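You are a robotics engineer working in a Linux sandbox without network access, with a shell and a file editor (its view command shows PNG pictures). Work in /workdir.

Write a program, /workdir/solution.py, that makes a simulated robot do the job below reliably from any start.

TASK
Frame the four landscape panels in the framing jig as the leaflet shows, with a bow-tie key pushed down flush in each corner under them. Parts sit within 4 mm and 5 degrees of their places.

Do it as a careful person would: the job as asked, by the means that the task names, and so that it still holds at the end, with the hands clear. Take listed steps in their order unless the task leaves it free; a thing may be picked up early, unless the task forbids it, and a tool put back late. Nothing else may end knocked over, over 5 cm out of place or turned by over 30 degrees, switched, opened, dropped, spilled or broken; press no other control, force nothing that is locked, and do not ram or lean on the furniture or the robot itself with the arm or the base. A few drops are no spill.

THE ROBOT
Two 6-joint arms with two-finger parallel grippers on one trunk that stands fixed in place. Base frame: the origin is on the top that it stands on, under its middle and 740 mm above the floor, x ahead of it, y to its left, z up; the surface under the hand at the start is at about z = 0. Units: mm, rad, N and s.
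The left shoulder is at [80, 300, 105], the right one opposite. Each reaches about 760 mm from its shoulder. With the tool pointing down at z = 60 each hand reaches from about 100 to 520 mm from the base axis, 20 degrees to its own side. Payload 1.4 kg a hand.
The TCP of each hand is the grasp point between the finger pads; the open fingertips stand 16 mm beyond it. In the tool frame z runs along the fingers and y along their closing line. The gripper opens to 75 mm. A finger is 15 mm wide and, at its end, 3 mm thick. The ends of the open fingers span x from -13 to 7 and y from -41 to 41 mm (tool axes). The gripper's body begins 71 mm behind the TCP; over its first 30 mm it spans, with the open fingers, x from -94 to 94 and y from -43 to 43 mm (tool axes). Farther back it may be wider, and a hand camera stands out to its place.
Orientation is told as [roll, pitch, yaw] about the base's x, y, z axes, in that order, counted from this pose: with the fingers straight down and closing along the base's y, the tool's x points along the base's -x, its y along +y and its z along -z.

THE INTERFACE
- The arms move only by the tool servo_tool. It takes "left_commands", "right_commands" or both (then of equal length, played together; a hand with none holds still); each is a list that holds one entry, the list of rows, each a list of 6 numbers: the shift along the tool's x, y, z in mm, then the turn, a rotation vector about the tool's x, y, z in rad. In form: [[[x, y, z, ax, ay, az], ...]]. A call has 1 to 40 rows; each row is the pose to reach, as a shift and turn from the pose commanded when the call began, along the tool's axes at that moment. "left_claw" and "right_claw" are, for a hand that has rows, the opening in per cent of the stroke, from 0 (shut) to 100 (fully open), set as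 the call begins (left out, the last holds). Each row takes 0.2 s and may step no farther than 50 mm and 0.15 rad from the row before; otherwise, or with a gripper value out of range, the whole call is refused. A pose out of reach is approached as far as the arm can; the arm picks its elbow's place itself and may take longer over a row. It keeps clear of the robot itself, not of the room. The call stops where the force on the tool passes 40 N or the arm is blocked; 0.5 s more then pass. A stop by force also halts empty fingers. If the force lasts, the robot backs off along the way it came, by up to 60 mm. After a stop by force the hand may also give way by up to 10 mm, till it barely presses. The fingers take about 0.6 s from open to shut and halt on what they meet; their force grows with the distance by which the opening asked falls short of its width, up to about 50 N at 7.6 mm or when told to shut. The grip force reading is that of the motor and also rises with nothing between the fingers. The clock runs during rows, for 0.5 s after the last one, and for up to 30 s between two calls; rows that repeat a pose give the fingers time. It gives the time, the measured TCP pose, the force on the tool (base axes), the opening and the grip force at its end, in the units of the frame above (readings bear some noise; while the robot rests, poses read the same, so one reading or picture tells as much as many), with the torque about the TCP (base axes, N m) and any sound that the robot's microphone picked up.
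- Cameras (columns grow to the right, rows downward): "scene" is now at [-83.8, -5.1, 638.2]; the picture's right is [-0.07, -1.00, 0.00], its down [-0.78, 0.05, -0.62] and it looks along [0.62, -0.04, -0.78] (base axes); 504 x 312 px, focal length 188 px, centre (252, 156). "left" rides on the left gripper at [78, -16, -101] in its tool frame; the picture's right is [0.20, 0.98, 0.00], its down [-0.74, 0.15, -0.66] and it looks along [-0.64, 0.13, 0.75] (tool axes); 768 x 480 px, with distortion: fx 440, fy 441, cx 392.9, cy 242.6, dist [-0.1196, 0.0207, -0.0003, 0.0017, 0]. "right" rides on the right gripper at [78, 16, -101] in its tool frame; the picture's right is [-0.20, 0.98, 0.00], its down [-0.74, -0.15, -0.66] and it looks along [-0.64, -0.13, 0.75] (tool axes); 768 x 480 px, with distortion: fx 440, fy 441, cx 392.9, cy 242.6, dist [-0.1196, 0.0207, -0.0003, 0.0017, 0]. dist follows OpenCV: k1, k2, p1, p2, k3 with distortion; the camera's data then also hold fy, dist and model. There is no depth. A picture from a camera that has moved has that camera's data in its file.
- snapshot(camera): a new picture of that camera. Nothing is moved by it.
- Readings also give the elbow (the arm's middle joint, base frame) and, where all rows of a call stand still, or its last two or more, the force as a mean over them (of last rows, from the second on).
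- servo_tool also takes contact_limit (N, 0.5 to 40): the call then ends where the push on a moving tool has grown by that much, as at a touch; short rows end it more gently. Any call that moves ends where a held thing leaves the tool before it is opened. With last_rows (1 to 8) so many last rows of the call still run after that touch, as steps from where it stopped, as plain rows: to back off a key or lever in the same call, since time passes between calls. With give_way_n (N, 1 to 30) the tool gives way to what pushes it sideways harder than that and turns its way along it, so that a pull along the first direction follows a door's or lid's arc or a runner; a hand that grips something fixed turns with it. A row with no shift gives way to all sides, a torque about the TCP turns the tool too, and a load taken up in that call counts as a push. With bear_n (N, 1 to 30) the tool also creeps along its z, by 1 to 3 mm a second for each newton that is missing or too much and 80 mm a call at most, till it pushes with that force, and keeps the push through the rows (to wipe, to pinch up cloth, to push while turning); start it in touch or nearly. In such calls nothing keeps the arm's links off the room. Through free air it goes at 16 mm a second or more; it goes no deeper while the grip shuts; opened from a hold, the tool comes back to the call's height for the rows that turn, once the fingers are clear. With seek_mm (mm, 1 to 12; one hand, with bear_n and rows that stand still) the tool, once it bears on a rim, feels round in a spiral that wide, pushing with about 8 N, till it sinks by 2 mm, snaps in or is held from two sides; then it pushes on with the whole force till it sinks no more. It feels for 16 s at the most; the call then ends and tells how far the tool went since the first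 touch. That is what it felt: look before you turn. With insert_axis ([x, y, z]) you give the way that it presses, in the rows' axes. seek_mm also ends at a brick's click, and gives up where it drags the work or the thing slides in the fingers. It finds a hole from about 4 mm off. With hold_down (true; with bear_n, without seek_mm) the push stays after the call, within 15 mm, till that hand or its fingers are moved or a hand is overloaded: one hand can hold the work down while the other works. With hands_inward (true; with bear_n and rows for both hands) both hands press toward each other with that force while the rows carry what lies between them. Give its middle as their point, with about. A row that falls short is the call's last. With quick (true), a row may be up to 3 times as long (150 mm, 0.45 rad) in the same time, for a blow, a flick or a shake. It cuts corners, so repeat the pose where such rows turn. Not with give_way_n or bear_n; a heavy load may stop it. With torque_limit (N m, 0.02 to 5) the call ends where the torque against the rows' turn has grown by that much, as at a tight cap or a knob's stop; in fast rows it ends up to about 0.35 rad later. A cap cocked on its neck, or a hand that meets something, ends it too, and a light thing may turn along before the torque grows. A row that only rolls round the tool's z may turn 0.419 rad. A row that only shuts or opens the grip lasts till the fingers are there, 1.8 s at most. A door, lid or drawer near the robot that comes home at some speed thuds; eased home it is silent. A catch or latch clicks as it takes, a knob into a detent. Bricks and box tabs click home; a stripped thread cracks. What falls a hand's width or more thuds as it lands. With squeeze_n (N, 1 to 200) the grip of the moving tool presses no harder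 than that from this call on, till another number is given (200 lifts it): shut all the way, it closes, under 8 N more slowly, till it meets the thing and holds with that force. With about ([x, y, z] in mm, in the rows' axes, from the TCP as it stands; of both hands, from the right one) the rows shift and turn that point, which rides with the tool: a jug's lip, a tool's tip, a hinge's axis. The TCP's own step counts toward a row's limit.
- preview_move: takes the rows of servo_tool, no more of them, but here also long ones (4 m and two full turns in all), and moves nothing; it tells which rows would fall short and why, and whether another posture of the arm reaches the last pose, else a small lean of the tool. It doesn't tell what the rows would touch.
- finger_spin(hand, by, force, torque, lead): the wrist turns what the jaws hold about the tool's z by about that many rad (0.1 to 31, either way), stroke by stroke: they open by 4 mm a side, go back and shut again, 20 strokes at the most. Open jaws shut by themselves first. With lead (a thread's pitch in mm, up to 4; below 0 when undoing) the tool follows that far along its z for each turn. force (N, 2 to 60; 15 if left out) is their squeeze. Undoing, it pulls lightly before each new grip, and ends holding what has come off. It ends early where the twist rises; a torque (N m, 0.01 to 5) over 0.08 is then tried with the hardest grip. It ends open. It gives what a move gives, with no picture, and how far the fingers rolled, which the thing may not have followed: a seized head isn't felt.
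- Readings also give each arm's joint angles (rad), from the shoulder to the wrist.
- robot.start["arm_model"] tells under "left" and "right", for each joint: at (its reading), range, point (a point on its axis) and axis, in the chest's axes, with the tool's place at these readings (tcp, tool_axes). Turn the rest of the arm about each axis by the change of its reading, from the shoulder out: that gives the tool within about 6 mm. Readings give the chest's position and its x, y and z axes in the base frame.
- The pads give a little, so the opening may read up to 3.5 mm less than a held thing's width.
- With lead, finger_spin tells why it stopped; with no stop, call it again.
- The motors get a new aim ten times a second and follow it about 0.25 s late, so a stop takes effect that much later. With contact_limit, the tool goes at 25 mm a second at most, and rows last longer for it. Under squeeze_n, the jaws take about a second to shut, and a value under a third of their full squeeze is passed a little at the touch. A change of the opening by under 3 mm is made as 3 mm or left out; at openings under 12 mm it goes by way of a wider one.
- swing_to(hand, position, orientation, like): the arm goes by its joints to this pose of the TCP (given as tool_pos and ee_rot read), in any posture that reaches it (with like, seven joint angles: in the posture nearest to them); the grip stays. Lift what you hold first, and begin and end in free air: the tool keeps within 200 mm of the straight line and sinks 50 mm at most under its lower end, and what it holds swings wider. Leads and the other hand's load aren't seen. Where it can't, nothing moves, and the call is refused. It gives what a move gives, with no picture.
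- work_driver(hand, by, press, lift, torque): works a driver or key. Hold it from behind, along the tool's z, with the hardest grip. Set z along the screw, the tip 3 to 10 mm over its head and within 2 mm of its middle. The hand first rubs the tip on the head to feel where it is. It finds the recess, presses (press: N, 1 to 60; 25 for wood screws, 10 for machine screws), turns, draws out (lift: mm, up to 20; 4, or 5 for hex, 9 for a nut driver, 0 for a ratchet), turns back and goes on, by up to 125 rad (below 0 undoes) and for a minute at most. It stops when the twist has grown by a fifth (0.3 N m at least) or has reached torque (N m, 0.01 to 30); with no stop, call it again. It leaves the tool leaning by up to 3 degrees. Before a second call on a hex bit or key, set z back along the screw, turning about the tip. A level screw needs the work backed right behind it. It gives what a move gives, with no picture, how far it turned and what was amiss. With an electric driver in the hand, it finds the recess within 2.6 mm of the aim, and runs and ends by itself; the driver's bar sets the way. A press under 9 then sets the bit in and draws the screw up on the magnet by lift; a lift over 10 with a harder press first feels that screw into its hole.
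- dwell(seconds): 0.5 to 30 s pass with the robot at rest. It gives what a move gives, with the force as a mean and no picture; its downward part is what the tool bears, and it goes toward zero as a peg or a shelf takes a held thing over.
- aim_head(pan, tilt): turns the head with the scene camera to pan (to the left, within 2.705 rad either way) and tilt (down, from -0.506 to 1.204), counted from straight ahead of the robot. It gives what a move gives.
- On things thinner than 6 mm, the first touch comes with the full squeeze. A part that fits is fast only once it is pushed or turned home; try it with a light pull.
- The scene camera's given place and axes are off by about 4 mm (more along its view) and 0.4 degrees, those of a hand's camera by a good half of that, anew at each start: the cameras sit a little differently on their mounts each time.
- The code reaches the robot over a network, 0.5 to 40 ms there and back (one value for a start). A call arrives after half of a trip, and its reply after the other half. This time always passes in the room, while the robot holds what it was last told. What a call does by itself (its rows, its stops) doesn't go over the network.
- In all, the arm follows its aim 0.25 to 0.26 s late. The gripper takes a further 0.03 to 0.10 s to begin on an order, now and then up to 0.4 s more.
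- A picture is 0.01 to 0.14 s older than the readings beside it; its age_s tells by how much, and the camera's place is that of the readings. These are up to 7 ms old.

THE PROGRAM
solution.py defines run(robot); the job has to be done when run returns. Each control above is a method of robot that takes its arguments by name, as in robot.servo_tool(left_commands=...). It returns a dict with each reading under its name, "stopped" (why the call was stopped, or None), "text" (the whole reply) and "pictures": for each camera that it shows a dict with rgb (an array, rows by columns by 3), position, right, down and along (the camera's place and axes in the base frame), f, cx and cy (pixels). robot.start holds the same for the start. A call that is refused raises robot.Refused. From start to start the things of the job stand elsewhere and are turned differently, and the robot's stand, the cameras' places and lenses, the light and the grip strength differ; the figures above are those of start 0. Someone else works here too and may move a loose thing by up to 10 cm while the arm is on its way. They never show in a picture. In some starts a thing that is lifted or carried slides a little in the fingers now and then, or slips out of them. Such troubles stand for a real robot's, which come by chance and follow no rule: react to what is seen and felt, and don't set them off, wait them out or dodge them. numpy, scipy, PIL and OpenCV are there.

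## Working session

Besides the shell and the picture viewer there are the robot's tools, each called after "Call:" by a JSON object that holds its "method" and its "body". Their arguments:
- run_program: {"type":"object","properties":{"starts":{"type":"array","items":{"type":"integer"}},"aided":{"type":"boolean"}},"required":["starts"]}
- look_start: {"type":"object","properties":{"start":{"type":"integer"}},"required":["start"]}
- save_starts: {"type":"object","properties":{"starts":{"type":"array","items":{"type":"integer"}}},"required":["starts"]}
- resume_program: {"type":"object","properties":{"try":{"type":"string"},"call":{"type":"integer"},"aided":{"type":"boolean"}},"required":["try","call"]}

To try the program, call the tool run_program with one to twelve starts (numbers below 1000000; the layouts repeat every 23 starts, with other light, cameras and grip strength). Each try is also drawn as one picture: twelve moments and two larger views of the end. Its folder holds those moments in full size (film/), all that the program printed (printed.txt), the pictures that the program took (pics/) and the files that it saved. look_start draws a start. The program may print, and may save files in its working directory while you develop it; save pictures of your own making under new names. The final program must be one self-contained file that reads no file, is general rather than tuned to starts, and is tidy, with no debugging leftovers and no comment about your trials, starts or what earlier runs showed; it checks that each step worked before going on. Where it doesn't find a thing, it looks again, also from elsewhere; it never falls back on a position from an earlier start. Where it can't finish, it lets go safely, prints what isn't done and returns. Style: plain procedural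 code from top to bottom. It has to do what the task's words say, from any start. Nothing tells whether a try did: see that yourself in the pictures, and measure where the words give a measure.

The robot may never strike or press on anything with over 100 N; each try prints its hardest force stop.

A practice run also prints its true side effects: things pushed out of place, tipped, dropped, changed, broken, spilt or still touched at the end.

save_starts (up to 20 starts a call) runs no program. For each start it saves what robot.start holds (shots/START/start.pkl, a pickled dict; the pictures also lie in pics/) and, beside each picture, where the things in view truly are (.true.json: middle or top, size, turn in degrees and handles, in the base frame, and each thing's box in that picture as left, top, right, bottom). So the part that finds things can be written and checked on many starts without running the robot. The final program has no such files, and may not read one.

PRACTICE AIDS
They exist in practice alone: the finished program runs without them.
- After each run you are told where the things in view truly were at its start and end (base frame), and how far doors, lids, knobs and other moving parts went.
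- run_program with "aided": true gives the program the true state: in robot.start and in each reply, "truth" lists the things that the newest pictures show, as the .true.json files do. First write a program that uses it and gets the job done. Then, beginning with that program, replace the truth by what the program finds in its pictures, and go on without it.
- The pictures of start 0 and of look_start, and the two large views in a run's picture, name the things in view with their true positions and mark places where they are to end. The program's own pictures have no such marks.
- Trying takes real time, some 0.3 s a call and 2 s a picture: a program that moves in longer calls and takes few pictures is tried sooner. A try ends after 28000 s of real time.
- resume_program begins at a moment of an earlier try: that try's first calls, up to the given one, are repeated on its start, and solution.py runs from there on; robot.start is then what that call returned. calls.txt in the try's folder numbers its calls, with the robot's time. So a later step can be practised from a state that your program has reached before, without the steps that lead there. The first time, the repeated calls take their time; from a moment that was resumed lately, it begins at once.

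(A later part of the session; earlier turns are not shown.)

```bash
cd /workdir; cat src/s4_move.py
```

```text
# ---------------------------------------------------------------- motion

STICTION = np.radians([0.35, 0.7, 0.55, 0.45, 0.45, 0.4])
STIFFNESS = np.array([80e3, 80e3, 80e3, 10e3, 10e3, 10e3])
TREMBLE = np.radians([0.3, 0.8, -0.7, 0.4, 0.45, 0.4])
SHAKE = np.outer([1.8, -1.65, 1.5, -1.4, 1.3, -1.15, 1.0, -0.9, 0.8, 0], TREMBLE)
CLEAR_HEIGHT = 68.0
KEEP_OUT = planes_of([prism([(52 * np.cos(a), 52 * np.sin(a)) for a in np.arange(8) * np.pi / 4], 0, 700)]
                     + [box(42, 42, 0, 120) + arm_base(hand) for hand in SIDE]
                     + [box(40, 105, 0, 10) + arm_base(hand) for hand in SIDE])
LEAFLET_ZONE = planes_of([np.array([(x + z / 4, y, z) for x in (505, 700) for y in (-540, 0) for z in (0, 300)])])
HAND_BALLS = np.array([[1, 23, -8, 18], [-10, -13, -13, 31], [-9, 27, -65, 34], [-7, -23, -58, 35],
                       [-63, 16, -72, 42], [-72, -27, -66, 35], [83, -19, -119, 24.0]])
POST_RODS = np.array([[1, 0, -30, 1, 0, 30, 45], [18, 0, 60, -156, 0, 460, 15]])


def parking_pose(hand):
    azimuth = 1.8 * SIDE[hand]
    return tool_pose(arm_base(hand) + [330 * np.cos(azimuth), 330 * np.sin(azimuth), 135], azimuth)


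def rods_of(hand, points):
    """The foot and the upper arm as rods: two ends and a radius each."""
    foot = np.array([[8, -76, 44, 8, 76, 44, 27], [-19, 0, 0, 0, 0, 60, 39]]) + np.r_[arm_base(hand), arm_base(hand), 0]
    return np.vstack([foot, np.r_[points[1], points[2], 39]])


PARKED_RODS = {hand: rods_of(hand, chain(hand, joints_for(hand, parking_pose(hand)))[1]) for hand in SIDE}


def gap_between(balls, rods):
    start, span = rods[:, :3], rods[:, 3:6] - rods[:, :3]
    offsets = balls[:, None, :3] - start
    share = np.clip((offsets * span).sum(2) / (span * span).sum(1), 0, 1)
    return (np.linalg.norm(offsets - share[..., None] * span, axis=2) - balls[:, 3:] - rods[:, 6]).min()


def reserve(hand, tool, width=40):
    """How far a pose is from a joint limit, a stretched elbow or the robot's own body; negative when out of reach."""
    errors = ARMS[hand]['errors']
    joints = joints_for(hand, pose(tool[:3, 3] - errors[6:], tool[:3, :3]))
    if joints is None:
        return -1.0
    joints = joints - errors[:6]
    margin = min((joints - JOINT_LOW).min(), (JOINT_HIGH - joints).min(), (joints[2] - 0.45) / 2)
    if margin < 0:
        return margin
    tool, points, _ = chain(hand, joints)
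    balls = HAND_BALLS.copy()
    balls[:4, 1] += np.sign(balls[:4, 1]) * (width - 40) / 2
    balls[:, :3] = apply(tool, balls[:, :3] * [1, SIDE[hand], 1])
    forearm = np.c_[np.r_[np.linspace(points[2], points[3], 4)[1:], points[4:5]], [55, 55, 55, 45]]
    body = np.vstack([POST_RODS, rods_of(hand, points)] + [PARKED_RODS[other] for other in SIDE if other != hand])
    return min(margin, (min(gap_between(balls, body), gap_between(forearm, POST_RODS)) - 3) / 120)


def lose(hand):
    part, ARMS[hand]['held'] = ARMS[hand]['held'], None
    STATE['lost_at'] = tool_of(hand)[:3, 3]
    forget(part)
    raise Trouble('the %s part has slipped out of the hand' % part['kind'])


def play(robot, hand, rows, width=None, **options):
    """Sends rows of joint angles, split wherever a step would be too long."""
    arm, poses = ARMS[hand], []
    last = joints_for(hand, arm['command'])
    last = arm['joints'] if last is None else last
    for row in rows:
        for count in range(1, 40):
            steps = [forward(hand, last + (row - last) * (i + 1) / count) for i in range(count)]
            sizes = abs(np.array([np.linalg.norm(change(a, b).reshape(2, 3), axis=1)
                                  for a, b in zip((poses[-1:] or [arm['command']]) + steps, steps)]))
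            if (sizes < [46, 0.14]).all():
                break
        poses, last = poses + steps, row
    if width is not None:
        options[hand + '_claw'] = float(np.clip(width / 0.75, 0, 100))
    for first in range(0, len(poses), 40):
        steps = [inverse(arm['command']) @ step for step in poses[first:first + 40]]
        reply = robot.servo_tool(**{hand + '_commands': [[np.r_[step[:3, 3], turn_of(step)].tolist() for step in steps]]}, **options)
        note_reading(reply)
        arm['command'] = poses[first:first + 40][-1]
        if any('hand out of reach' in name for name in reply):
            arm['command'], arm['adrift'] = read_pose(reply, hand), True
            raise Trouble('the %s arm fell short of a pose' % hand)
        if reply['stopped']:
            arm['command'], arm['adrift'] = read_pose(reply, hand), False
            if 'left the tool' in reply['stopped'] and arm['held'] is not None:
                lose(hand)
            raise Trouble('the %s arm was stopped: %s' % (hand, reply['stopped']))
    return reply


def glide(robot, hand, poses, width=None):
    """Follows the poses, leading each joint by its friction so that it arrives."""
    arm = ARMS[hand]
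    joints = np.array([arm['joints']] + [motor_joints(hand, tool) for tool in poses])
    lead = STICTION * np.tanh(np.diff(joints, axis=0) / np.radians(0.08))
    return play(robot, hand, joints[1:] + lead + arm['lag'], width)


def straight(start, end, step=10.0):
    delta = change(start, end)
    count = int(max(np.linalg.norm(delta[:3]) / step, np.linalg.norm(delta[3:]) * 300 / step)) + 1
    return [moved(start, delta[:3] * i / count, delta[3:] * i / count) for i in range(1, count + 1)]


def slide(robot, hand, end, step=10.0, width=None):
    return glide(robot, hand, straight(tool_of(hand), end, step), width)


def tips_of(tool):
    return apply(tool, [0, 0, FINGER_TIP])


def settle(robot, hand, tool, within=1.0, tries=3):
    """Shakes the joints out of their friction at a pose in free air, and learns how far they sag there."""
    arm, target = ARMS[hand], motor_joints(hand, tool)
    approach = [motor_joints(hand, step) + arm['lag'] for step in straight(tool_of(hand), tool, 15)[:-1]]
    for gain in (0.7, 0.5, 0.4, 0.4, 0.4)[:tries]:
        play(robot, hand, approach + list(target + arm['lag'] + SHAKE))
        approach = []
        arm['lag'] = np.clip(arm['lag'] + gain * (target - arm['joints']), -0.05, 0.05)
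        if np.linalg.norm(tips_of(tool) - tips_of(tool_of(hand))) < within:
            break


def strain_for(hand, force):
    """How far the joints must be led for the fingertips to push with this force."""
    tool, points, axes = chain(hand, ARMS[hand]['joints'])
    return np.cross(axes, tips_of(tool) - points) @ force / STIFFNESS


def ease(robot, hand, poses, force=(0, 0, 0)):
    """Follows poses in touch with something, trembling so that neither the joints nor the parts stick."""
    rows = np.array([motor_joints(hand, tool) for tool in poses])
    lead = np.clip(np.diff(rows, axis=0, prepend=rows[:1]), -STICTION, STICTION)
    rows += ARMS[hand]['lag'] + strain_for(hand, np.array(force, float))
    tremble = np.outer(1.35 * (-1.0) ** np.arange(len(rows), 0, -1), TREMBLE)
    play(robot, hand, np.r_[rows + lead + tremble, rows[-1] + SHAKE[4:]])


def set_fingers(robot, hand, width):
    """Opens or shuts the fingers without moving the arm."""
    for _ in range(2):
        reply = robot.servo_tool(**{hand + '_commands': [[[0.0] * 6] * 3], hand + '_claw': float(np.clip(width / 0.75, 0, 100))})
        note_reading(reply)
        if abs(ARMS[hand]['width'] - width) < 2 or ARMS[hand]['squeeze'] > 20:
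            break


def raised(tool, height):
    return moved(tool, UP * height)


def hand_points(width):
    """Points all over the fingers and the underside of the gripper and its camera, in the tool frame."""
    z = np.array([FINGER_TIP, 12, 9, 6, 2, -2, -7, -13, -20, -30, -42, -55])[:, None]
    back = np.interp(-z, [-14, 12.7, 55], [-5.8, -29.4, -65.5])
    thick = np.interp(-z, [-14, 12.7, 55], [2.9, 7.6, 25])
    share = np.linspace(0, 1, 5)
    x = 6.3 + (back - 6.3) * share
    finger = [np.stack(np.broadcast_arrays(x, side * (width / 2 + y), z), -1).reshape(-1, 3)
              for side in (1, -1) for y in (0, thick + (3 - thick) * share)]
    body = [(x, y, -71 if x < 40 else -84) for x in np.linspace(-94, 94, 11) for y in np.linspace(-43, 43, 5)]
    return np.vstack(finger + [body])


def load_points(kind, grip):
    edges = SHAPES[kind]['edges']
    return apply(grip, np.vstack([np.linspace(a, b, int(np.linalg.norm(b - a) / 20) + 2) for a, b in edges]))


def obstacles(*ignored):
    groups = [placed_planes(thing['shape'], thing['pose']) for thing in resting() if all(thing is not other for other in ignored)]
    return stack_planes(groups + [KEEP_OUT, np.array([[[0, 0, 1, 0.0]]])])


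def clearance(planes, points):
    middle = points.mean(0)
    near = (planes[..., :3] @ middle + planes[..., 3]).max(1) < np.linalg.norm(points - middle, axis=1).max() + 30
    return gap_to(planes[near], points).min() if near.any() else 30.0


def hover_over(hand, tool, load=None):
    """The pose above this one at which the hand and its load clear everything.

    Where the reach is short the hand leans out; near its own foot it is moved outward."""
    points = hand_points(40) if load is None else np.r_[hand_points(40), load]
    outward = unit((tool[:3, 3] - arm_base(hand)) * [1, 1, 0])
    height = max([CLEAR_HEIGHT] + [top_of(thing) + 10 for thing in resting() if distance(thing['pose'], tool) < 180])
    for lean, shift in ((0, 0), (0.1, 0), (0.2, 0), (0.3, 0), (0, 20), (0, 40)):
        leaning = moved(tool, shift * outward, lean * np.cross(outward, UP), tips_of(tool))
        hover = raised(leaning, max(height - apply(leaning, points)[:, 2].min(), 0))
        if reserve(hand, hover) > (0.12 if shift == 20 else 0.05):
            return hover
    return None


def sweep(hand, start, end, tuck, rise):
    """Poses around the arm's base from one pose to another, the wrist drawn in and lifted on the way."""
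    ends = []
    for tool in (start, end):
        wrist = wrist_of(tool) - arm_base(hand)
        azimuth = np.arctan2(wrist[1], wrist[0])
        yaw = azimuth + wrap(yaw_of(tool[:3, :3] @ DOWNWARD) - azimuth)
        ends.append(np.r_[np.hypot(*wrist[:2]), azimuth, yaw, tool[2, 3], turn_of(turn(-UP * yaw) @ tool[:3, :3] @ DOWNWARD)])
    first, last = ends
    stops = [first, last]
    if tuck or rise:
        stops[1:1] = [np.r_[min(stop[0], tuck or 999), stop[1:3], stop[3] + rise, stop[4:]] for stop in ends]
    poses = []
    for a, b in zip(stops, stops[1:]):
        count = int(max(abs(b - a) / [40, 40 / (max(a[0], b[0]) + 70), 0.14, 40, 0.12, 0.12, 0.12])) + 1
        for radius, azimuth, yaw, z, *lean in np.linspace(a, b, count + 1)[1:] if abs(b - a).max() > 1e-6 else []:
            tool = pose(rotation=turn(UP * yaw) @ turn(lean) @ DOWNWARD)
            wrist = arm_base(hand) + [radius * np.cos(azimuth), radius * np.sin(azimuth), 0]
            poses.append(pose(np.r_[(wrist - wrist_of(tool))[:2], z], tool[:3, :3]))
    return poses or [end]


def load_of(hand):
    held = ARMS[hand]['held']
    return None if held is None else load_points(held['kind'], held['grip'])


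def rise(robot, hand):
    """Lifts the hand straight up until it and its load clear everything."""
    tool, load = tool_of(hand), load_of(hand)
    hover = hover_over(hand, tool, load)
    if hover is None:
        hover = next((step for step in (raised(tool, z) for z in (50, 35, 20, 10)) if reserve(hand, step) > 0), tool)
    start = raised(tool, 14) if np.linalg.norm((tips_of(hover) - tips_of(tool))[:2]) > 10 else tool
    if distance(tool, hover) > 8:
        glide(robot, hand, straight(tool, start, 14)[start is tool:] + straight(start, hover, 14))


def back_out(robot, hand):
    """Takes a short step in the direction that best frees the arm from its own body and its limits."""
    tool, width, planes = tool_of(hand), ARMS[hand]['width'], obstacles()
    steps = [moved(tool, 25 * unit(way)) for way in itertools.product((0, 1, -1), (0, 1, -1), (1, 0)) if any(way)]
    slide(robot, hand, max(steps, key=lambda step: reserve(hand, step, width) + min(clearance(planes, apply(step, hand_points(width))), 2) / 30))


def travel(robot, hand, goal, width=None):
    """Takes the hand to a pose above everything, by the first way that is free."""
    arm = ARMS[hand]
    for other in SIDE:
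        if other != hand and not ARMS[other]['parked'] and distance(goal, parking_pose(hand)) > 1:
            park(robot, other)
    rise(robot, hand)
    arm['local'], arm['parked'] = np.eye(4), False
    load, planes, best = load_of(hand), stack_planes([obstacles(), LEAFLET_ZONE]), None
    points = hand_points(75)[::3] if load is None else np.r_[hand_points(40)[::3], load]
    for tuck, lift in ((0, 0), (0, 20), (330, 20), (270, 25), (220, 25), (270, 60), (200, 70)):
        poses = sweep(hand, tool_of(hand), goal, tuck, lift)
        margins = [reserve(hand, tool, max(arm['width'], width or 0)) for tool in poses]
        if min(margins) > min(0.015, margins[0]) - 1e-6:
            room = min([clearance(planes, apply(tool, points)) for tool in poses[1:-2]] + [18, 120 * min(margins[2:-2], default=1)])
            if best is None or room > best[0] + 2:
                best = room, poses
            if room >= 18:
                break
    if best is None:
        raise Trouble('there is no way for the %s arm' % hand)
    glide(robot, hand, best[1], width)
    if arm['adrift']:
        regain_command(robot, hand)


def regain_command(robot, hand):
    """After a move that fell short the commanded pose is not known, so it is set anew where the hand is."""
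    arm = ARMS[hand]
    tool = forward(hand, arm['joints'])
    angles = Rotation.from_matrix(tool[:3, :3] @ DOWNWARD).as_euler('xyz')
    note_reading(robot.swing_to(hand=hand, position=tool[:3, 3].tolist(), orientation=angles.tolist(),
                                like=np.insert(arm['joints'], 2, 0).tolist()))
    arm.update(command=tool, adrift=False, lag=np.zeros(6))


def park(robot, hand):
    """Swings the arm out to its side, clear of the work and of the head camera's view."""
    travel(robot, hand, parking_pose(hand), None if ARMS[hand]['held'] else 75)
    ARMS[hand]['parked'] = True


def vantage(hand, point, farthest=340, aside=0.0):
    """A tool pose from which the hand's camera looks down on a point, as steeply as the reach allows."""
    point, points = np.r_[point[:2], 10], hand_points(75)
    offset = point - arm_base(hand)
    turns = (aside, aside + 0.5, aside - 0.5, aside + 1, aside - 1)
    for yaw, far, pitch in itertools.product(turns, range(farthest, 150, -30), np.arange(0.7, -0.45, -0.1)):
        tool = tool_pose([0, 0, 0], np.arctan2(offset[1], offset[0]) + yaw, pitch)
        camera = tool @ camera_mount(hand)
        tool = moved(tool, point - apply(camera, [0, -0.1 * far, far]))
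        if (reserve(hand, tool, 75) > 0.12 and apply(tool, points)[:, 2].min() > CLEAR_HEIGHT - 8
                and (wrist_of(tool) - arm_base(hand))[:2] @ offset[:2] > 120 * np.hypot(*offset[:2])
                and clearance(np.r_[KEEP_OUT], apply(tool, points)) > 15):
            return tool
    return None
```

```bash
cd /workdir; cat src/s5_plan.py src/s6_find.py
```

```text
# ---------------------------------------------------------------- choosing grips

KEY_HOLD, KEY_RELEASE, KEY_LEAN = 6.5, 8.0, np.array([0.2, 0.11, 0])
KEY_ALIASES = [moved(np.eye(4), twist=np.pi * axis, about=KEY_TOP / 2 * UP) for axis in np.r_[np.zeros((1, 3)), np.eye(3)]]


def grip_at(point, yaw, pitch):
    """The part's pose in the tool frame when the fingertips are at this point of it."""
    return inverse(tool_pose(point, yaw, pitch) @ pose([0, 0, -FINGER_TIP]))


def grips_for(kind):
    """The ways to hold a part squarely, each with its span between the pads and a cost."""
    options = []
    for flip, pitch in itertools.product((0, np.pi), (0.15, 0.0, -0.15, -0.3, -0.45, -0.6)):
        cost = abs(pitch + 0.18) * 2
        if kind in RAIL_HALF:
            options += [dict(grip=grip_at([along, WALL / 2 - 24, RAIL_TOP - 12], flip, pitch), span=WALL, cost=cost + abs(along) / 25)
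                        for along in (0, 18, -18, 36, -36)]
        elif kind == 'key':
            height = KEY_TOP - KEY_HOLD + 6 * abs(np.sin(pitch))
            options += [dict(grip=grip_at([0, aside, height], flip + np.pi / 2, pitch), span=24, cost=cost / 2 + abs(aside) / 5)
                        for aside in (0, 2.5, -2.5)]
        else:
            options += [dict(grip=grip_at([0, along, PANEL_TOP - 11], flip + np.pi / 2, pitch), span=50, cost=cost + abs(along) / 25)
                        for along in (0, 18, -18, 36, -36)]
    return options


def grips_across(key):
    """Grips at any angle on a key that is only to be moved aside. It is let go as level as can be and rights itself."""
    options, corners = [], key['shape']['corners']
    for yaw, pitch in itertools.product(np.arange(32) * np.pi / 16, (-0.7, -0.6, -0.45, -0.2, 0, 0.2, 0.4, 0.55)):
        tool = tool_pose(middle_of(key) - 3 * UP, yaw, pitch) @ pose([6 * np.sin(pitch), 0, -FINGER_TIP])
        span = np.ptp(apply(inverse(tool) @ key['pose'], corners)[:, 1])
        fingers = apply(tool, hand_points(span + 12))
        tool = raised(tool, max((floor_at(fingers) - fingers[:, 2]).max() + 1.6 - min(STATE['daring'], 3), 0))
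        depth = top_of(key) - apply(tool, hand_points(span))[:, 2].min()
        if depth < 4.5 or max(reserve(hand, tool) for hand in SIDE) < 0:
            continue
        grip = inverse(tool) @ key['pose']
        flip = KEY_ALIASES[int(grip[2, 2] > 0)]
        along = (grip @ flip)[2, :3]
        lean = max(np.arccos(-along[2]) - 0.45, 0)
        askew = moved(flip, twist=unit(np.cross(along, -UP)) * lean, about=KEY_TOP / 2 * UP)
        lowest = apply(askew, np.r_[corners, apply(inverse(grip), hand_points(span + 9))])[:, 2].min()
        skew = np.arccos(min(abs(grip[1, :3]).max(), 1))
        cost = 1 + abs(pitch) + 4 * skew + max(9 - depth, 0) + 12 * lean ** 2
        options.append(dict(grip=grip, span=span, cost=cost, askew=raised(askew, -lowest)))
    return options


def grips_on_edge():
    """Grips on the ledge of a rail that lies on its side. It is let go tipped so far that it falls upright."""
    on_side, askew = pose(rotation=turn([np.pi / 2, 0, 0])), moved(np.eye(4), twist=[0.72, 0, 0], about=np.array([0, -24, 0]))
    return [dict(grip=grip_at([along, -LEDGE_TOP / 2, 10], flip, pitch) @ on_side, span=LEDGE_TOP, cost=abs(pitch) + abs(along) / 25, askew=askew)
            for along, flip, pitch in itertools.product((0, 10, -10), (0, np.pi), (0.15, 0, -0.2, -0.4))]


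def access(hand, kind, frame, option, planes, picking):
    """The cost of having the hand on a part at this pose and the opening that fits there, or None."""
    tool, daring = frame @ inverse(option['grip']), min(STATE['daring'], 3)
    margin = reserve(hand, tool, option['span'] + 15) if tool[2, 2] < (-0.6 if 'askew' in option and kind != 'key' else -0.75) else -1
    if margin < 0.1 - 0.03 * daring:
        return None
    hover = hover_over(hand, tool, option.setdefault('load', load_points(kind, option['grip'])))
    if hover is None:
        return None
    lean = np.linalg.norm(change(tool, hover)[3:])
    cost = (15 if kind in RAIL_HALF else 3) * lean + 8 * max(0.25 - min(margin, reserve(hand, hover)), 0)
    cost += sum(4 * np.exp(-((change(tool, other) / [25, 25, 25, 0.3, 0.3, 0.3]) ** 2).sum()) for own, other in STATE['failed'] if own == hand)
    for spare in (18, 12, 7) if picking else (7,):
        points = apply(tool, hand_points(option['span'] + spare))
        room = min(clearance(planes, points), clearance(planes, points + 15 * UP))
        if room > (1.5 if picking else -0.5) - daring:
            return cost + picking * (18 - spare) / 8 + 2 * (clearance(LEAFLET_ZONE, points) < 5), option['span'] + spare
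    return None


def aliases_for(kind, frame, grip):
    """Poses in its own frame that a part may be taken as having, each with a cost.

    A key is alike when turned over. The closing fingers can tip a light part: one that leans is partly righted,
    and a rail that is hard to reach can be taken with the hand leaning."""
    for alias in KEY_ALIASES if kind == 'key' else [np.eye(4)]:
        tool = frame @ alias @ inverse(grip)
        roll = np.arctan2(tool[2, 1], -tool[2, 2])
        twists = [np.clip(roll, -0.35, 0.35)] * int(0.08 < abs(roll) < 0.9 and kind not in PANEL_ORDER)
        twists += [0.2, -0.2, 0.4, -0.4] * int(kind in RAIL_HALF and STATE['daring'] > 0 and abs(roll) < 0.9)
        for twist in [0] + twists:
            yield alias @ inverse(grip) @ moved(np.eye(4), twist=[twist, 0, 0], about=(FINGER_TIP - 5) * UP) @ grip, abs(roll) + 2 * abs(twist)


def ways_at(part, frame, picking, among):
    """Those of these hands and grips that can take the part from this pose, or leave it there."""
    planes, kind, ways = obstacles(part), part['kind'], []
    for hand, option in among:
        square = picking and ('askew' not in option or kind != 'key')
        for alias, cost in aliases_for(kind, frame, option['grip']) if square else [(np.eye(4) if picking else option.get('askew', np.eye(4)), 0)]:
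            result = access(hand, kind, frame @ alias, option, planes, picking)
            if result is not None and kind == 'key' and not picking and frame[2, 3] > PLATE_TOP + 5:
                entry = frame @ pose([0, 0, -KEY_RELEASE]) @ key_entry(side_of(inverse(jig()['pose']) @ frame), 0, KEY_TOP - 1, 1)
                result = access(hand, kind, entry, option, planes, False) and result
            if result is not None:
                ways.append(dict(hand=hand, option=option, alias=alias, cost=result[0] + cost + option['cost'] / 2, opening=result[1]))
    return sorted(ways, key=lambda way: way['cost'])


def all_ways(part, frame, picking, relay=False):
    options = grips_for(part['kind'])
    if relay:
        options += grips_across(part) if part['kind'] == 'key' else grips_on_edge() if part['kind'] in RAIL_HALF else []
    return ways_at(part, frame, picking, list(itertools.product(SIDE, options)))


def carry_between(part, ways, frame, picking):
    """The cheapest of these ways that also works at another pose."""
    best = None
    for way in ways:
        if best is None or way['cost'] < best['cost']:
            for other in ways_at(part, frame, picking, [(way['hand'], way['option'])]):
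                if best is None or way['cost'] + other['cost'] < best['cost']:
                    best = dict(way, cost=way['cost'] + other['cost'])
    return best


def free_places(part):
    """Poses on the table or a board at which the part would lie flat and apart, those between the arms first."""
    planes = stack_planes([placed_planes(thing['shape'], thing['pose']) for thing in resting()
                           if thing is not part and thing['kind'] != 'board'] + [KEEP_OUT, LEAFLET_ZONE])
    outline = load_points(part['kind'], np.eye(4))
    outline = outline[outline[:, 2] < 1]
    wider = np.vstack([outline + shift for shift in ((7, 7, 0), (7, -7, 0), (-7, 7, 0), (-7, -7, 0))])
    spots = [(x, y) for x in range(110, 420, 25) for y in range(-550, 400, 25)]
    for x, y in sorted(spots, key=lambda spot: max(np.hypot(*(spot - arm_base(hand)[:2])) for hand in SIDE)):
        for yaw in np.arange(0, 2 * np.pi, np.pi / 8):
            floor = floor_at(apply(level(x, y, 0, yaw), wider))
            frame = level(x, y, floor[0], yaw)
            if np.ptp(floor) < 1 and clearance(planes, apply(frame, outline) + 3 * UP) > 14:
                yield frame


def plan_direct(part, takes, goal):
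    way = carry_between(part, takes, goal, False)
    return way and dict(way, part=part, goal=goal, final=True)


def plan_relay(part, goals):
    """A move to a free place from which a new grip, or the other hand, can take the part to a goal."""
    takes = all_ways(part, part['pose'], True, True)
    leaves = sorted([way for goal in goals for way in all_ways(part, goal, False)], key=lambda way: way['cost'])
    plans = []
    for frame in free_places(part) if takes and leaves else []:
        second = carry_between(part, leaves, frame, True)
        first = second and carry_between(part, takes, frame, False)
        if first:
            plans.append(dict(first, part=part, goal=frame, final=False, cost=first['cost'] + second['cost'] + 3))
        if len(plans) >= 25:
            break
    return min(plans, key=lambda plan: plan['cost'], default=None)


def plan_move(parts, goals):
    """The next move of the cheapest way to share these parts out among these goals."""
    table = [[plan_direct(part, takes, goal) for goal in goals] for part in parts for takes in [all_ways(part, part['pose'], True)]]
    shares = [[row[i] for row, i in zip(table, order)] for order in itertools.permutations(range(len(goals)), len(parts))]
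    best = min(shares, key=lambda share: sum(min(plan['cost'], 8) if plan else 8 for plan in share))
    plans = [plan for plan in best if plan]
    if not plans or min(plan['cost'] for plan in plans) > 6:
        plans += [plan for plan in (plan_relay(part, goals) for part in parts) if plan]
    return min(plans, key=lambda plan: plan['cost'], default=None)


def plan_clearing(parts, goals):
    """A move that takes away a loose neighbour without which one of these parts could be reached."""
    for part, other in itertools.product(parts, resting(*ORDER)):
        if other is not part and not other['placed'] and distance(part['pose'], other['pose']) < 200:
            forget(other)
            helps = plan_move([part], goals) is not None
            THINGS.append(other)
            plan = plan_relay(other, goals_for(other['kind'])) if helps else None
            if plan:
                return plan
    return None


# ---------------------------------------------------------------- where the parts belong

def jig():
    return resting('jig')[0]


def places_for(kind):
    """Poses in the jig's frame. Rails lie out against their stops; a key has its corner toward its -y."""
    if kind in RAIL_HALF:
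        out = (98 if kind == 'long' else 143) - 23
        yaws = (0, np.pi) if kind == 'long' else (np.pi / 2, -np.pi / 2)
        return [level(0, 0, PLATE_TOP, yaw) @ pose([0, -out, 0]) for yaw in yaws]
    if kind == 'key':
        inset = NOTCH_AT / 2 ** 0.5 - 0.5
        return [level(sx * (143 - inset), sy * (98 - inset), PLATE_TOP + LEDGE_TOP - KEY_TOP, np.arctan2(sx, -sy))
                for sx, sy in itertools.product((1, -1), repeat=2)]
    far = 0 if np.cos(yaw_of(jig()['pose']) + np.pi / 2 - 0.5) > 0 else np.pi
    return [level(0, 0, 0, far) @ level((PANEL_ORDER.index(kind) - 1.5) * PANEL_PITCH, 0, PLATE_TOP + LEDGE_TOP)]


def goals_for(kind):
    """Where the parts of this kind that are not in place yet are to be let go."""
    taken = [part['place'] for part in resting(kind) if part['placed']]
    return [raised(jig()['pose'] @ place, KEY_RELEASE * (kind == 'key')) for place in places_for(kind)
            if all(distance(place, other) > 20 for other in taken)]


def on_jig(part):
    return (abs(apply(inverse(jig()['pose']) @ part['pose'], part['shape']['inside'])[:, :2]) < DECKS['jig'][:2]).all(1).any()


def side_of(place):
    """Which end of a key, along its x, lies in the long rail."""
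    return np.sign(place[0, 3] * place[1, 3])


def key_entry(side, outward, height, lean):
    """A key's pose over its seat, leaning by this share on the lower outer corner of one end, moved toward that corner."""
    corner = np.array([12 * side, -7, 0])
    return pose(corner + [side * outward, -outward, height], turn(lean * KEY_LEAN * [1, side, 0])) @ pose(-corner)


def offset_of(frame, place):
    """The shift and twist of a pose from a place in the jig, in the axes of that place."""
    return change(np.eye(4), inverse(jig()['pose'] @ place) @ frame)


# ---------------------------------------------------------------- finding the parts

COUNTS = dict(jig=1, yellow=1, blue=1, green=1, orange=1, long=2, short=2, board=2, key=4)
LEAST_MERIT = dict(jig=0.15, board=0.12, key=0.3)
LOOKOUTS = [('left', (310, -150)), ('left', (330, 60)), ('left', (330, 260)), ('left', (200, 270)), ('left', (180, 60)),
            ('right', (310, -150)), ('right', (170, 290)), ('right', (130, -90)), ('right', (200, -290)), ('right', (330, -420)),
            ('right', (330, -570)), ('right', (120, -540))]


def missing(kind):
    return COUNTS[kind] - sum(thing['kind'] == kind for thing in THINGS)


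def search(view, kind, farthest):
    """Level poses anywhere in the work area at which the picture has the colours of this kind of part."""
    shape = SHAPES[kind]
    size = np.ptp(shape['corners'], axis=0).max()
    step = np.clip(size / 22, 4, 12)
    nodes = np.array([(x, y, 0.0) for x in np.arange(*WORK_AREA[:2], step) for y in np.arange(*WORK_AREA[2:], step)])
    nodes = nodes[np.linalg.norm(nodes - view['pose'][:3, 3], axis=1) < farthest]
    if kind not in SUPPORTS:
        nodes[:, 2] = floor_at(nodes) if resting('board') else BOARD_TOP
    tiles = (nodes[:, 0] // 200 * 50 + nodes[:, 1] // 200).astype(int)
    period = np.pi if kind in SUPPORTS + ('key',) else 2 * np.pi
    spacing = period / np.ceil(period / min(0.8, 3 * step / size))
    probes, found = np.linspace(0, len(shape['inside']) - 1, 16).astype(int), []
    for yaw in np.arange(0, period - 1e-6, spacing):
        cells = cell_of(view, project(view, (apply(level(0, 0, 0, yaw), shape['inside'][probes]) + nodes[:, None]).astype(np.float32))[0])
        alike = np.stack([likeness(view, shape['colours'][tint])[cells[:, i]] for i, tint in enumerate(shape['inside_tint'][probes])], 1)
        seen = view['open'].ravel()[cells]
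        likely = (alike * seen).sum(1) / (seen.sum(1) + 3) > 0.27
        for tile in np.unique(tiles[likely]):
            shifts = nodes[likely & (tiles == tile)]
            middle = shifts.mean(0)
            match, share = colour_match(view, shape, level(*middle, yaw), shifts - middle)
            merit = match * np.sqrt(np.minimum(share + 0.3, 1))
            found += [(merit[i], level(*shifts[i], yaw)) for i in np.argsort(-merit)[:40 if kind == 'key' else 2]]
    tried = []
    for merit, frame in sorted(found, key=lambda entry: -entry[0]):
        if len(tried) < (14 if kind == 'key' else 9) and merit > 0.1 and not any(
                distance(frame, other) < max(size / 5, 20) and (kind == 'key' or abs(wrap(yaw_of(frame) - yaw_of(other))) < 0.6) for other in tried):
            tried.append(frame)
    return [scan(view, shape, frame, 1.5 * step, spacing) for frame in tried]


def key_poses(view, frame):
    """How a key that shows at this spot can lie: flat on any face, or leaning over the edge of a board."""
    eye, middle, corners = view['pose'][:3, 3], apply(frame, KEY_TOP / 2 * UP), SHAPES['key']['corners'] - KEY_TOP / 2 * UP

    def along_ray(height):
        return eye + (middle - eye) * (height - eye[2]) / (middle[2] - eye[2])
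    leans, trials = [np.zeros(3)], []
    for board in resting('board'):
        local = apply(inverse(board['pose']), along_ray(12.5))[:2]
        beyond = abs(local) - board['shape']['corners'].max(0)[:2]
        if -5 < beyond.max() < 15:
            outward = board['pose'][:3, beyond.argmax()] * np.sign(local[beyond.argmax()])
            leans += [np.cross(UP, outward) * angle for angle in (0.45, 0.72)]
    floors = np.unique(floor_at(np.array([along_ray(height) for height in range(4, 70, 4)])))
    for lean, face, yaw in itertools.product(leans, np.pi / 2 * np.eye(3)[[2, 0, 1]], np.arange(12) * np.pi / 12):
        rotation = turn(lean) @ turn(UP * yaw) @ turn(face)
        for floor in [0] if lean.any() else floors:
            centre = along_ray(floor - (corners @ rotation.T)[:, 2].min())
            under, near = floor_at(centre + np.r_[0.7 * corners, 0.4 * corners] @ rotation.T).reshape(2, -1).max(1)
            if (not face[1] if lean.any() else under < floor + 1 and near > floor - 1):
                trials.append((int(lean.any()), pose(centre, rotation) @ pose(-KEY_TOP / 2 * UP)))
    return trials or [(0, frame)]


def examine(view, kind, frame, lean, reaches=(6, 4, 3, 3, 2, 2)):
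    """The part as it best fits the picture about this pose, level or free to lean, with the merit of that fit."""
    size, thing = np.ptp(SHAPES[kind]['corners'], axis=0), dict(kind=kind, shape=SHAPES[kind], pose=frame)
    give = np.r_[4, 4, 0.5 + lean * min(size.max() / 12, 5), [(0.003, 3 / size.min())[lean]] * 2, max(4 / size.max(), 0.04)]
    fit_alone(view, thing, give, resting() * (kind not in SUPPORTS), reaches)
    match, share = match_of(view, thing) if kind not in SUPPORTS else np.ravel(colour_match(view, thing['shape'], thing['pose'], np.zeros((1, 3))))
    fit = 1.7 * thing['agreement'] ** 1.5 if kind == 'key' else 0.4 + (thing['agreement'] + thing['weakest']) / 2
    return dict(thing, share=share, merit=match * np.sqrt(min(share + 0.3, 1)) * fit * (1 - 0.1 * lean))


def best_of(fits):
    return max(fits, key=lambda fit: fit['merit'])


def convincing(fit):
    return fit['agreement'] > 0.8 and fit['weakest'] > 0.7


def examine_key(view, frame):
    """The top of a key can be as light as what it lies on, so its poses are ranked by their edges too."""
    shape, shifts, ranked = SHAPES['key'], grid(6, 1.5), []
    for lean, trial in key_poses(view, frame):
        points, directions = edge_points(view, apply(trial, shape['edges']), placed_planes(shape, trial))
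        _, along, across, _ = edge_frames(view, points, directions)
        merit = clarity(view, project(view, points + shifts[:, None])[0], 1.7 * along, 1.7 * across).sum(1) / (len(points) + 5)
        best = merit.argmax()
        merit = merit[best] + colour_match(view, shape, trial, shifts[best:best + 1])[0][0] / 2
        ranked.append((merit - 0.03 * lean, lean, moved(trial, shifts[best])))
    return best_of(examine(view, 'key', trial, lean) for _, lean, trial in sorted(ranked, key=lambda entry: -entry[0])[:6])


def examine_fallen(view, kind, frame):
    """A rail or a panel that has fallen may lean or lie on other things, and a rail may lie on its side."""
    shape, rail = SHAPES[kind], kind in RAIL_HALF
    axis, middle = np.eye(3)[int(not rail)], shape['corners'].max(0) * UP / 2

    def varied(frame, roll=0.0, slope=0.0, lift=0.0, along=0.0):
        ray = apply(frame, middle) - view['pose'][:3, 3]
        frame = frame @ moved(np.eye(4), along * axis, roll * axis, middle)
        return moved(frame, ray * lift / ray[2], slope * np.cross(UP, frame[:3, :3] @ axis), apply(frame, middle))

    def fitted(frame, span):
        frame = scan(view, shape, frame, span, span / 150)[0]
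        corners = apply(frame, shape['corners'])
        return examine(view, kind, varied(frame, lift=max((floor_at(corners) - corners[:, 2]).max(), 0)), 1, (10, 8, 6, 4, 3, 3, 2, 2, 2))
    turns = itertools.product((0, np.pi), (0, 0.3, -0.3, 1.2, 1.57)) if rail else [(0, 0), (0, 0.35), (0, -0.35)]
    fits = [fitted(varied(frame @ level(0, 0, 0, flip), roll, lift=lift), 36) for flip, roll in turns for lift in (6, 26, 46)]
    steps, followed = np.diag([0.2, 0.12, 14, 25]), []
    while len(followed) < 7 and not convincing(best_of(fits)):
        start = best_of(fit for fit in fits if all(abs(change(fit['pose'], other) / [5, 5, 5, 0.08, 0.08, 0.08]).max() > 1 for other in followed))
        followed.append(start['pose'])
        fits += [fitted(varied(start['pose'], *step), 12) for step in np.r_[steps, -steps]]
    return best_of(fits)


def upright(kind, frame):
    """A key is alike either way up; this is the pose with its top upward."""
    if kind == 'key' and frame[2, 2] < 0:
        return frame @ pose([0, 0, KEY_TOP], turn([np.pi, 0, 0]))
    return frame


def candidates(view, kinds, closely):
    """Kinds and poses worth examining. What looks like one kind of rail may be the other, or lie the other way round."""
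    found = sorted(((kind,) + entry for kind in kinds for entry in search(view, kind, 480 if closely else 2000)), key=lambda entry: -entry[2])
    if kinds[0] not in RAIL_HALF:
        return found[:12 if kinds[0] == 'key' else 4 if closely else 7]
    seeds, chosen = [], []
    for kind, frame, match in found:
        if match > 0.35 and len(seeds) < 5 and all(distance(frame, seed) > 65 for seed in seeds):
            seeds.append(frame)
            variants = [(other,) + scan(view, SHAPES[other], frame @ level(along, 0, 0, flip), 24, 0.08)
                        for other, flip in itertools.product(kinds, (0, np.pi))
                        for along in {end * (RAIL_HALF[kind] - RAIL_HALF[other]) for end in (1, -1)}]
            chosen += sorted(variants, key=lambda entry: -entry[2])[:3]
    return chosen


def adopt(view, kinds, closely):
    """Adds the parts of these kinds that the picture shows and that are not known yet."""
    rest, found, spots = dict(view), [], []
    for thing in resting('key') if kinds[0] == 'key' else resting():
        if thing['kind'] != 'board':
            cover(rest, solids_of(thing)[thing['kind'] == 'jig' and not missing('board'):], 1)
    for kind, frame, _ in candidates(rest, kinds, closely):
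        found.append(examine_key(rest, frame) if kind == 'key' else examine(rest, kind, frame, 0, (6, 4, 3, 3, 2, 2) if closely else (3, 2, 2, 1.5)))
    for fit in sorted(found, key=lambda fit: -fit['merit']) if closely and kinds[0] != 'key' else []:
        if missing(fit['kind']) and fit['merit'] > 0.15 and len(spots) < 3 and all(distance(fit['pose'], spot) > 90 for spot in spots):
            spots.append(fit['pose'])
            found += [examine_fallen(view, fit['kind'], fit['pose'])] if not convincing(fit) else []
    for fit in sorted(found, key=lambda fit: -fit['merit']):
        kind, frame = fit['kind'], fit['pose']
        body = apply(frame, SHAPES[kind]['inside'])
        overlap = max([(gap_to(placed_planes(other['shape'], other['pose']), body) < 2).mean() for other in resting()
                       if (other['kind'] == 'board') == (kind == 'board')] + [0])
        share = match_of(rest, fit)[1] if kind == 'key' else fit['share']
        if fit['merit'] < LEAST_MERIT.get(kind, 0.5) or overlap > 0.25 or share < (0.6 if closely else 0.2):
            continue
        if not missing(kind):
            weakest = min(resting(kind), key=lambda other: other['merit'] + other['placed'])
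            if kind != 'key' or weakest['placed'] or weakest['merit'] > fit['merit'] - 0.05:
                continue
            forget(weakest)
        tilt = 0.0005 if kind in SUPPORTS else 0.15 if kind == 'key' and abs(frame[2, :3]).max() < 0.99 else 0.04
        spread, height = 7 if closely else 15, 0.05 if kind in SUPPORTS else 1.0 if kind == 'key' else 2.5
        thing = add_thing(kind, upright(kind, frame), [spread, spread, height, tilt, tilt, 0.1 if kind == 'key' else 0.04])
        thing.update(merit=fit['merit'], seen=closely)
        cover(rest, solids_of(thing), 1)


def take_stock(view, closely):
    """Adds whatever the picture shows of the parts that are not known."""
    for kinds in [('jig',)] + [(kind,) for kind in PANEL_ORDER] + [tuple(RAIL_HALF), ('board',), ('key',)]:
        doubtful = kinds[0] == 'key' and any(key['merit'] < 0.45 for key in resting('key'))
        if (doubtful or any(map(missing, kinds))) and (kinds[0] not in SUPPORTS if closely else kinds[0] != 'key'):
            adopt(view, kinds, closely)


def survey(robot, pan=-0.17, tilt=1.02):
    """Finds the larger parts with the head camera."""
    for hand in SIDE:
        if not ARMS[hand]['parked']:
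            park(robot, hand)
    note_reading(robot.aim_head(pan=pan, tilt=tilt))
    take_stock(scene_view(robot.snapshot(camera='scene')['pictures']['scene']), False)


def review(view):
    """Forgets the parts that should show in this picture and do not, and finds those that are not known."""
    for thing in resting():
        near = np.linalg.norm(middle_of(thing) - view['pose'][:3, 3]) < 400
        if thing['kind'] not in SUPPORTS and not thing['seen'] and not thing['placed'] and near and match_of(view, thing)[1] > 0.7:
            forget(thing)
    take_stock(view, True)


def inspect(robot, hand, point, farthest=340, aside=0.0):
    tool = vantage(hand, point, farthest, aside)
    if tool is not None:
        travel(robot, hand, tool, 75)
        review(look(robot, hand))
```

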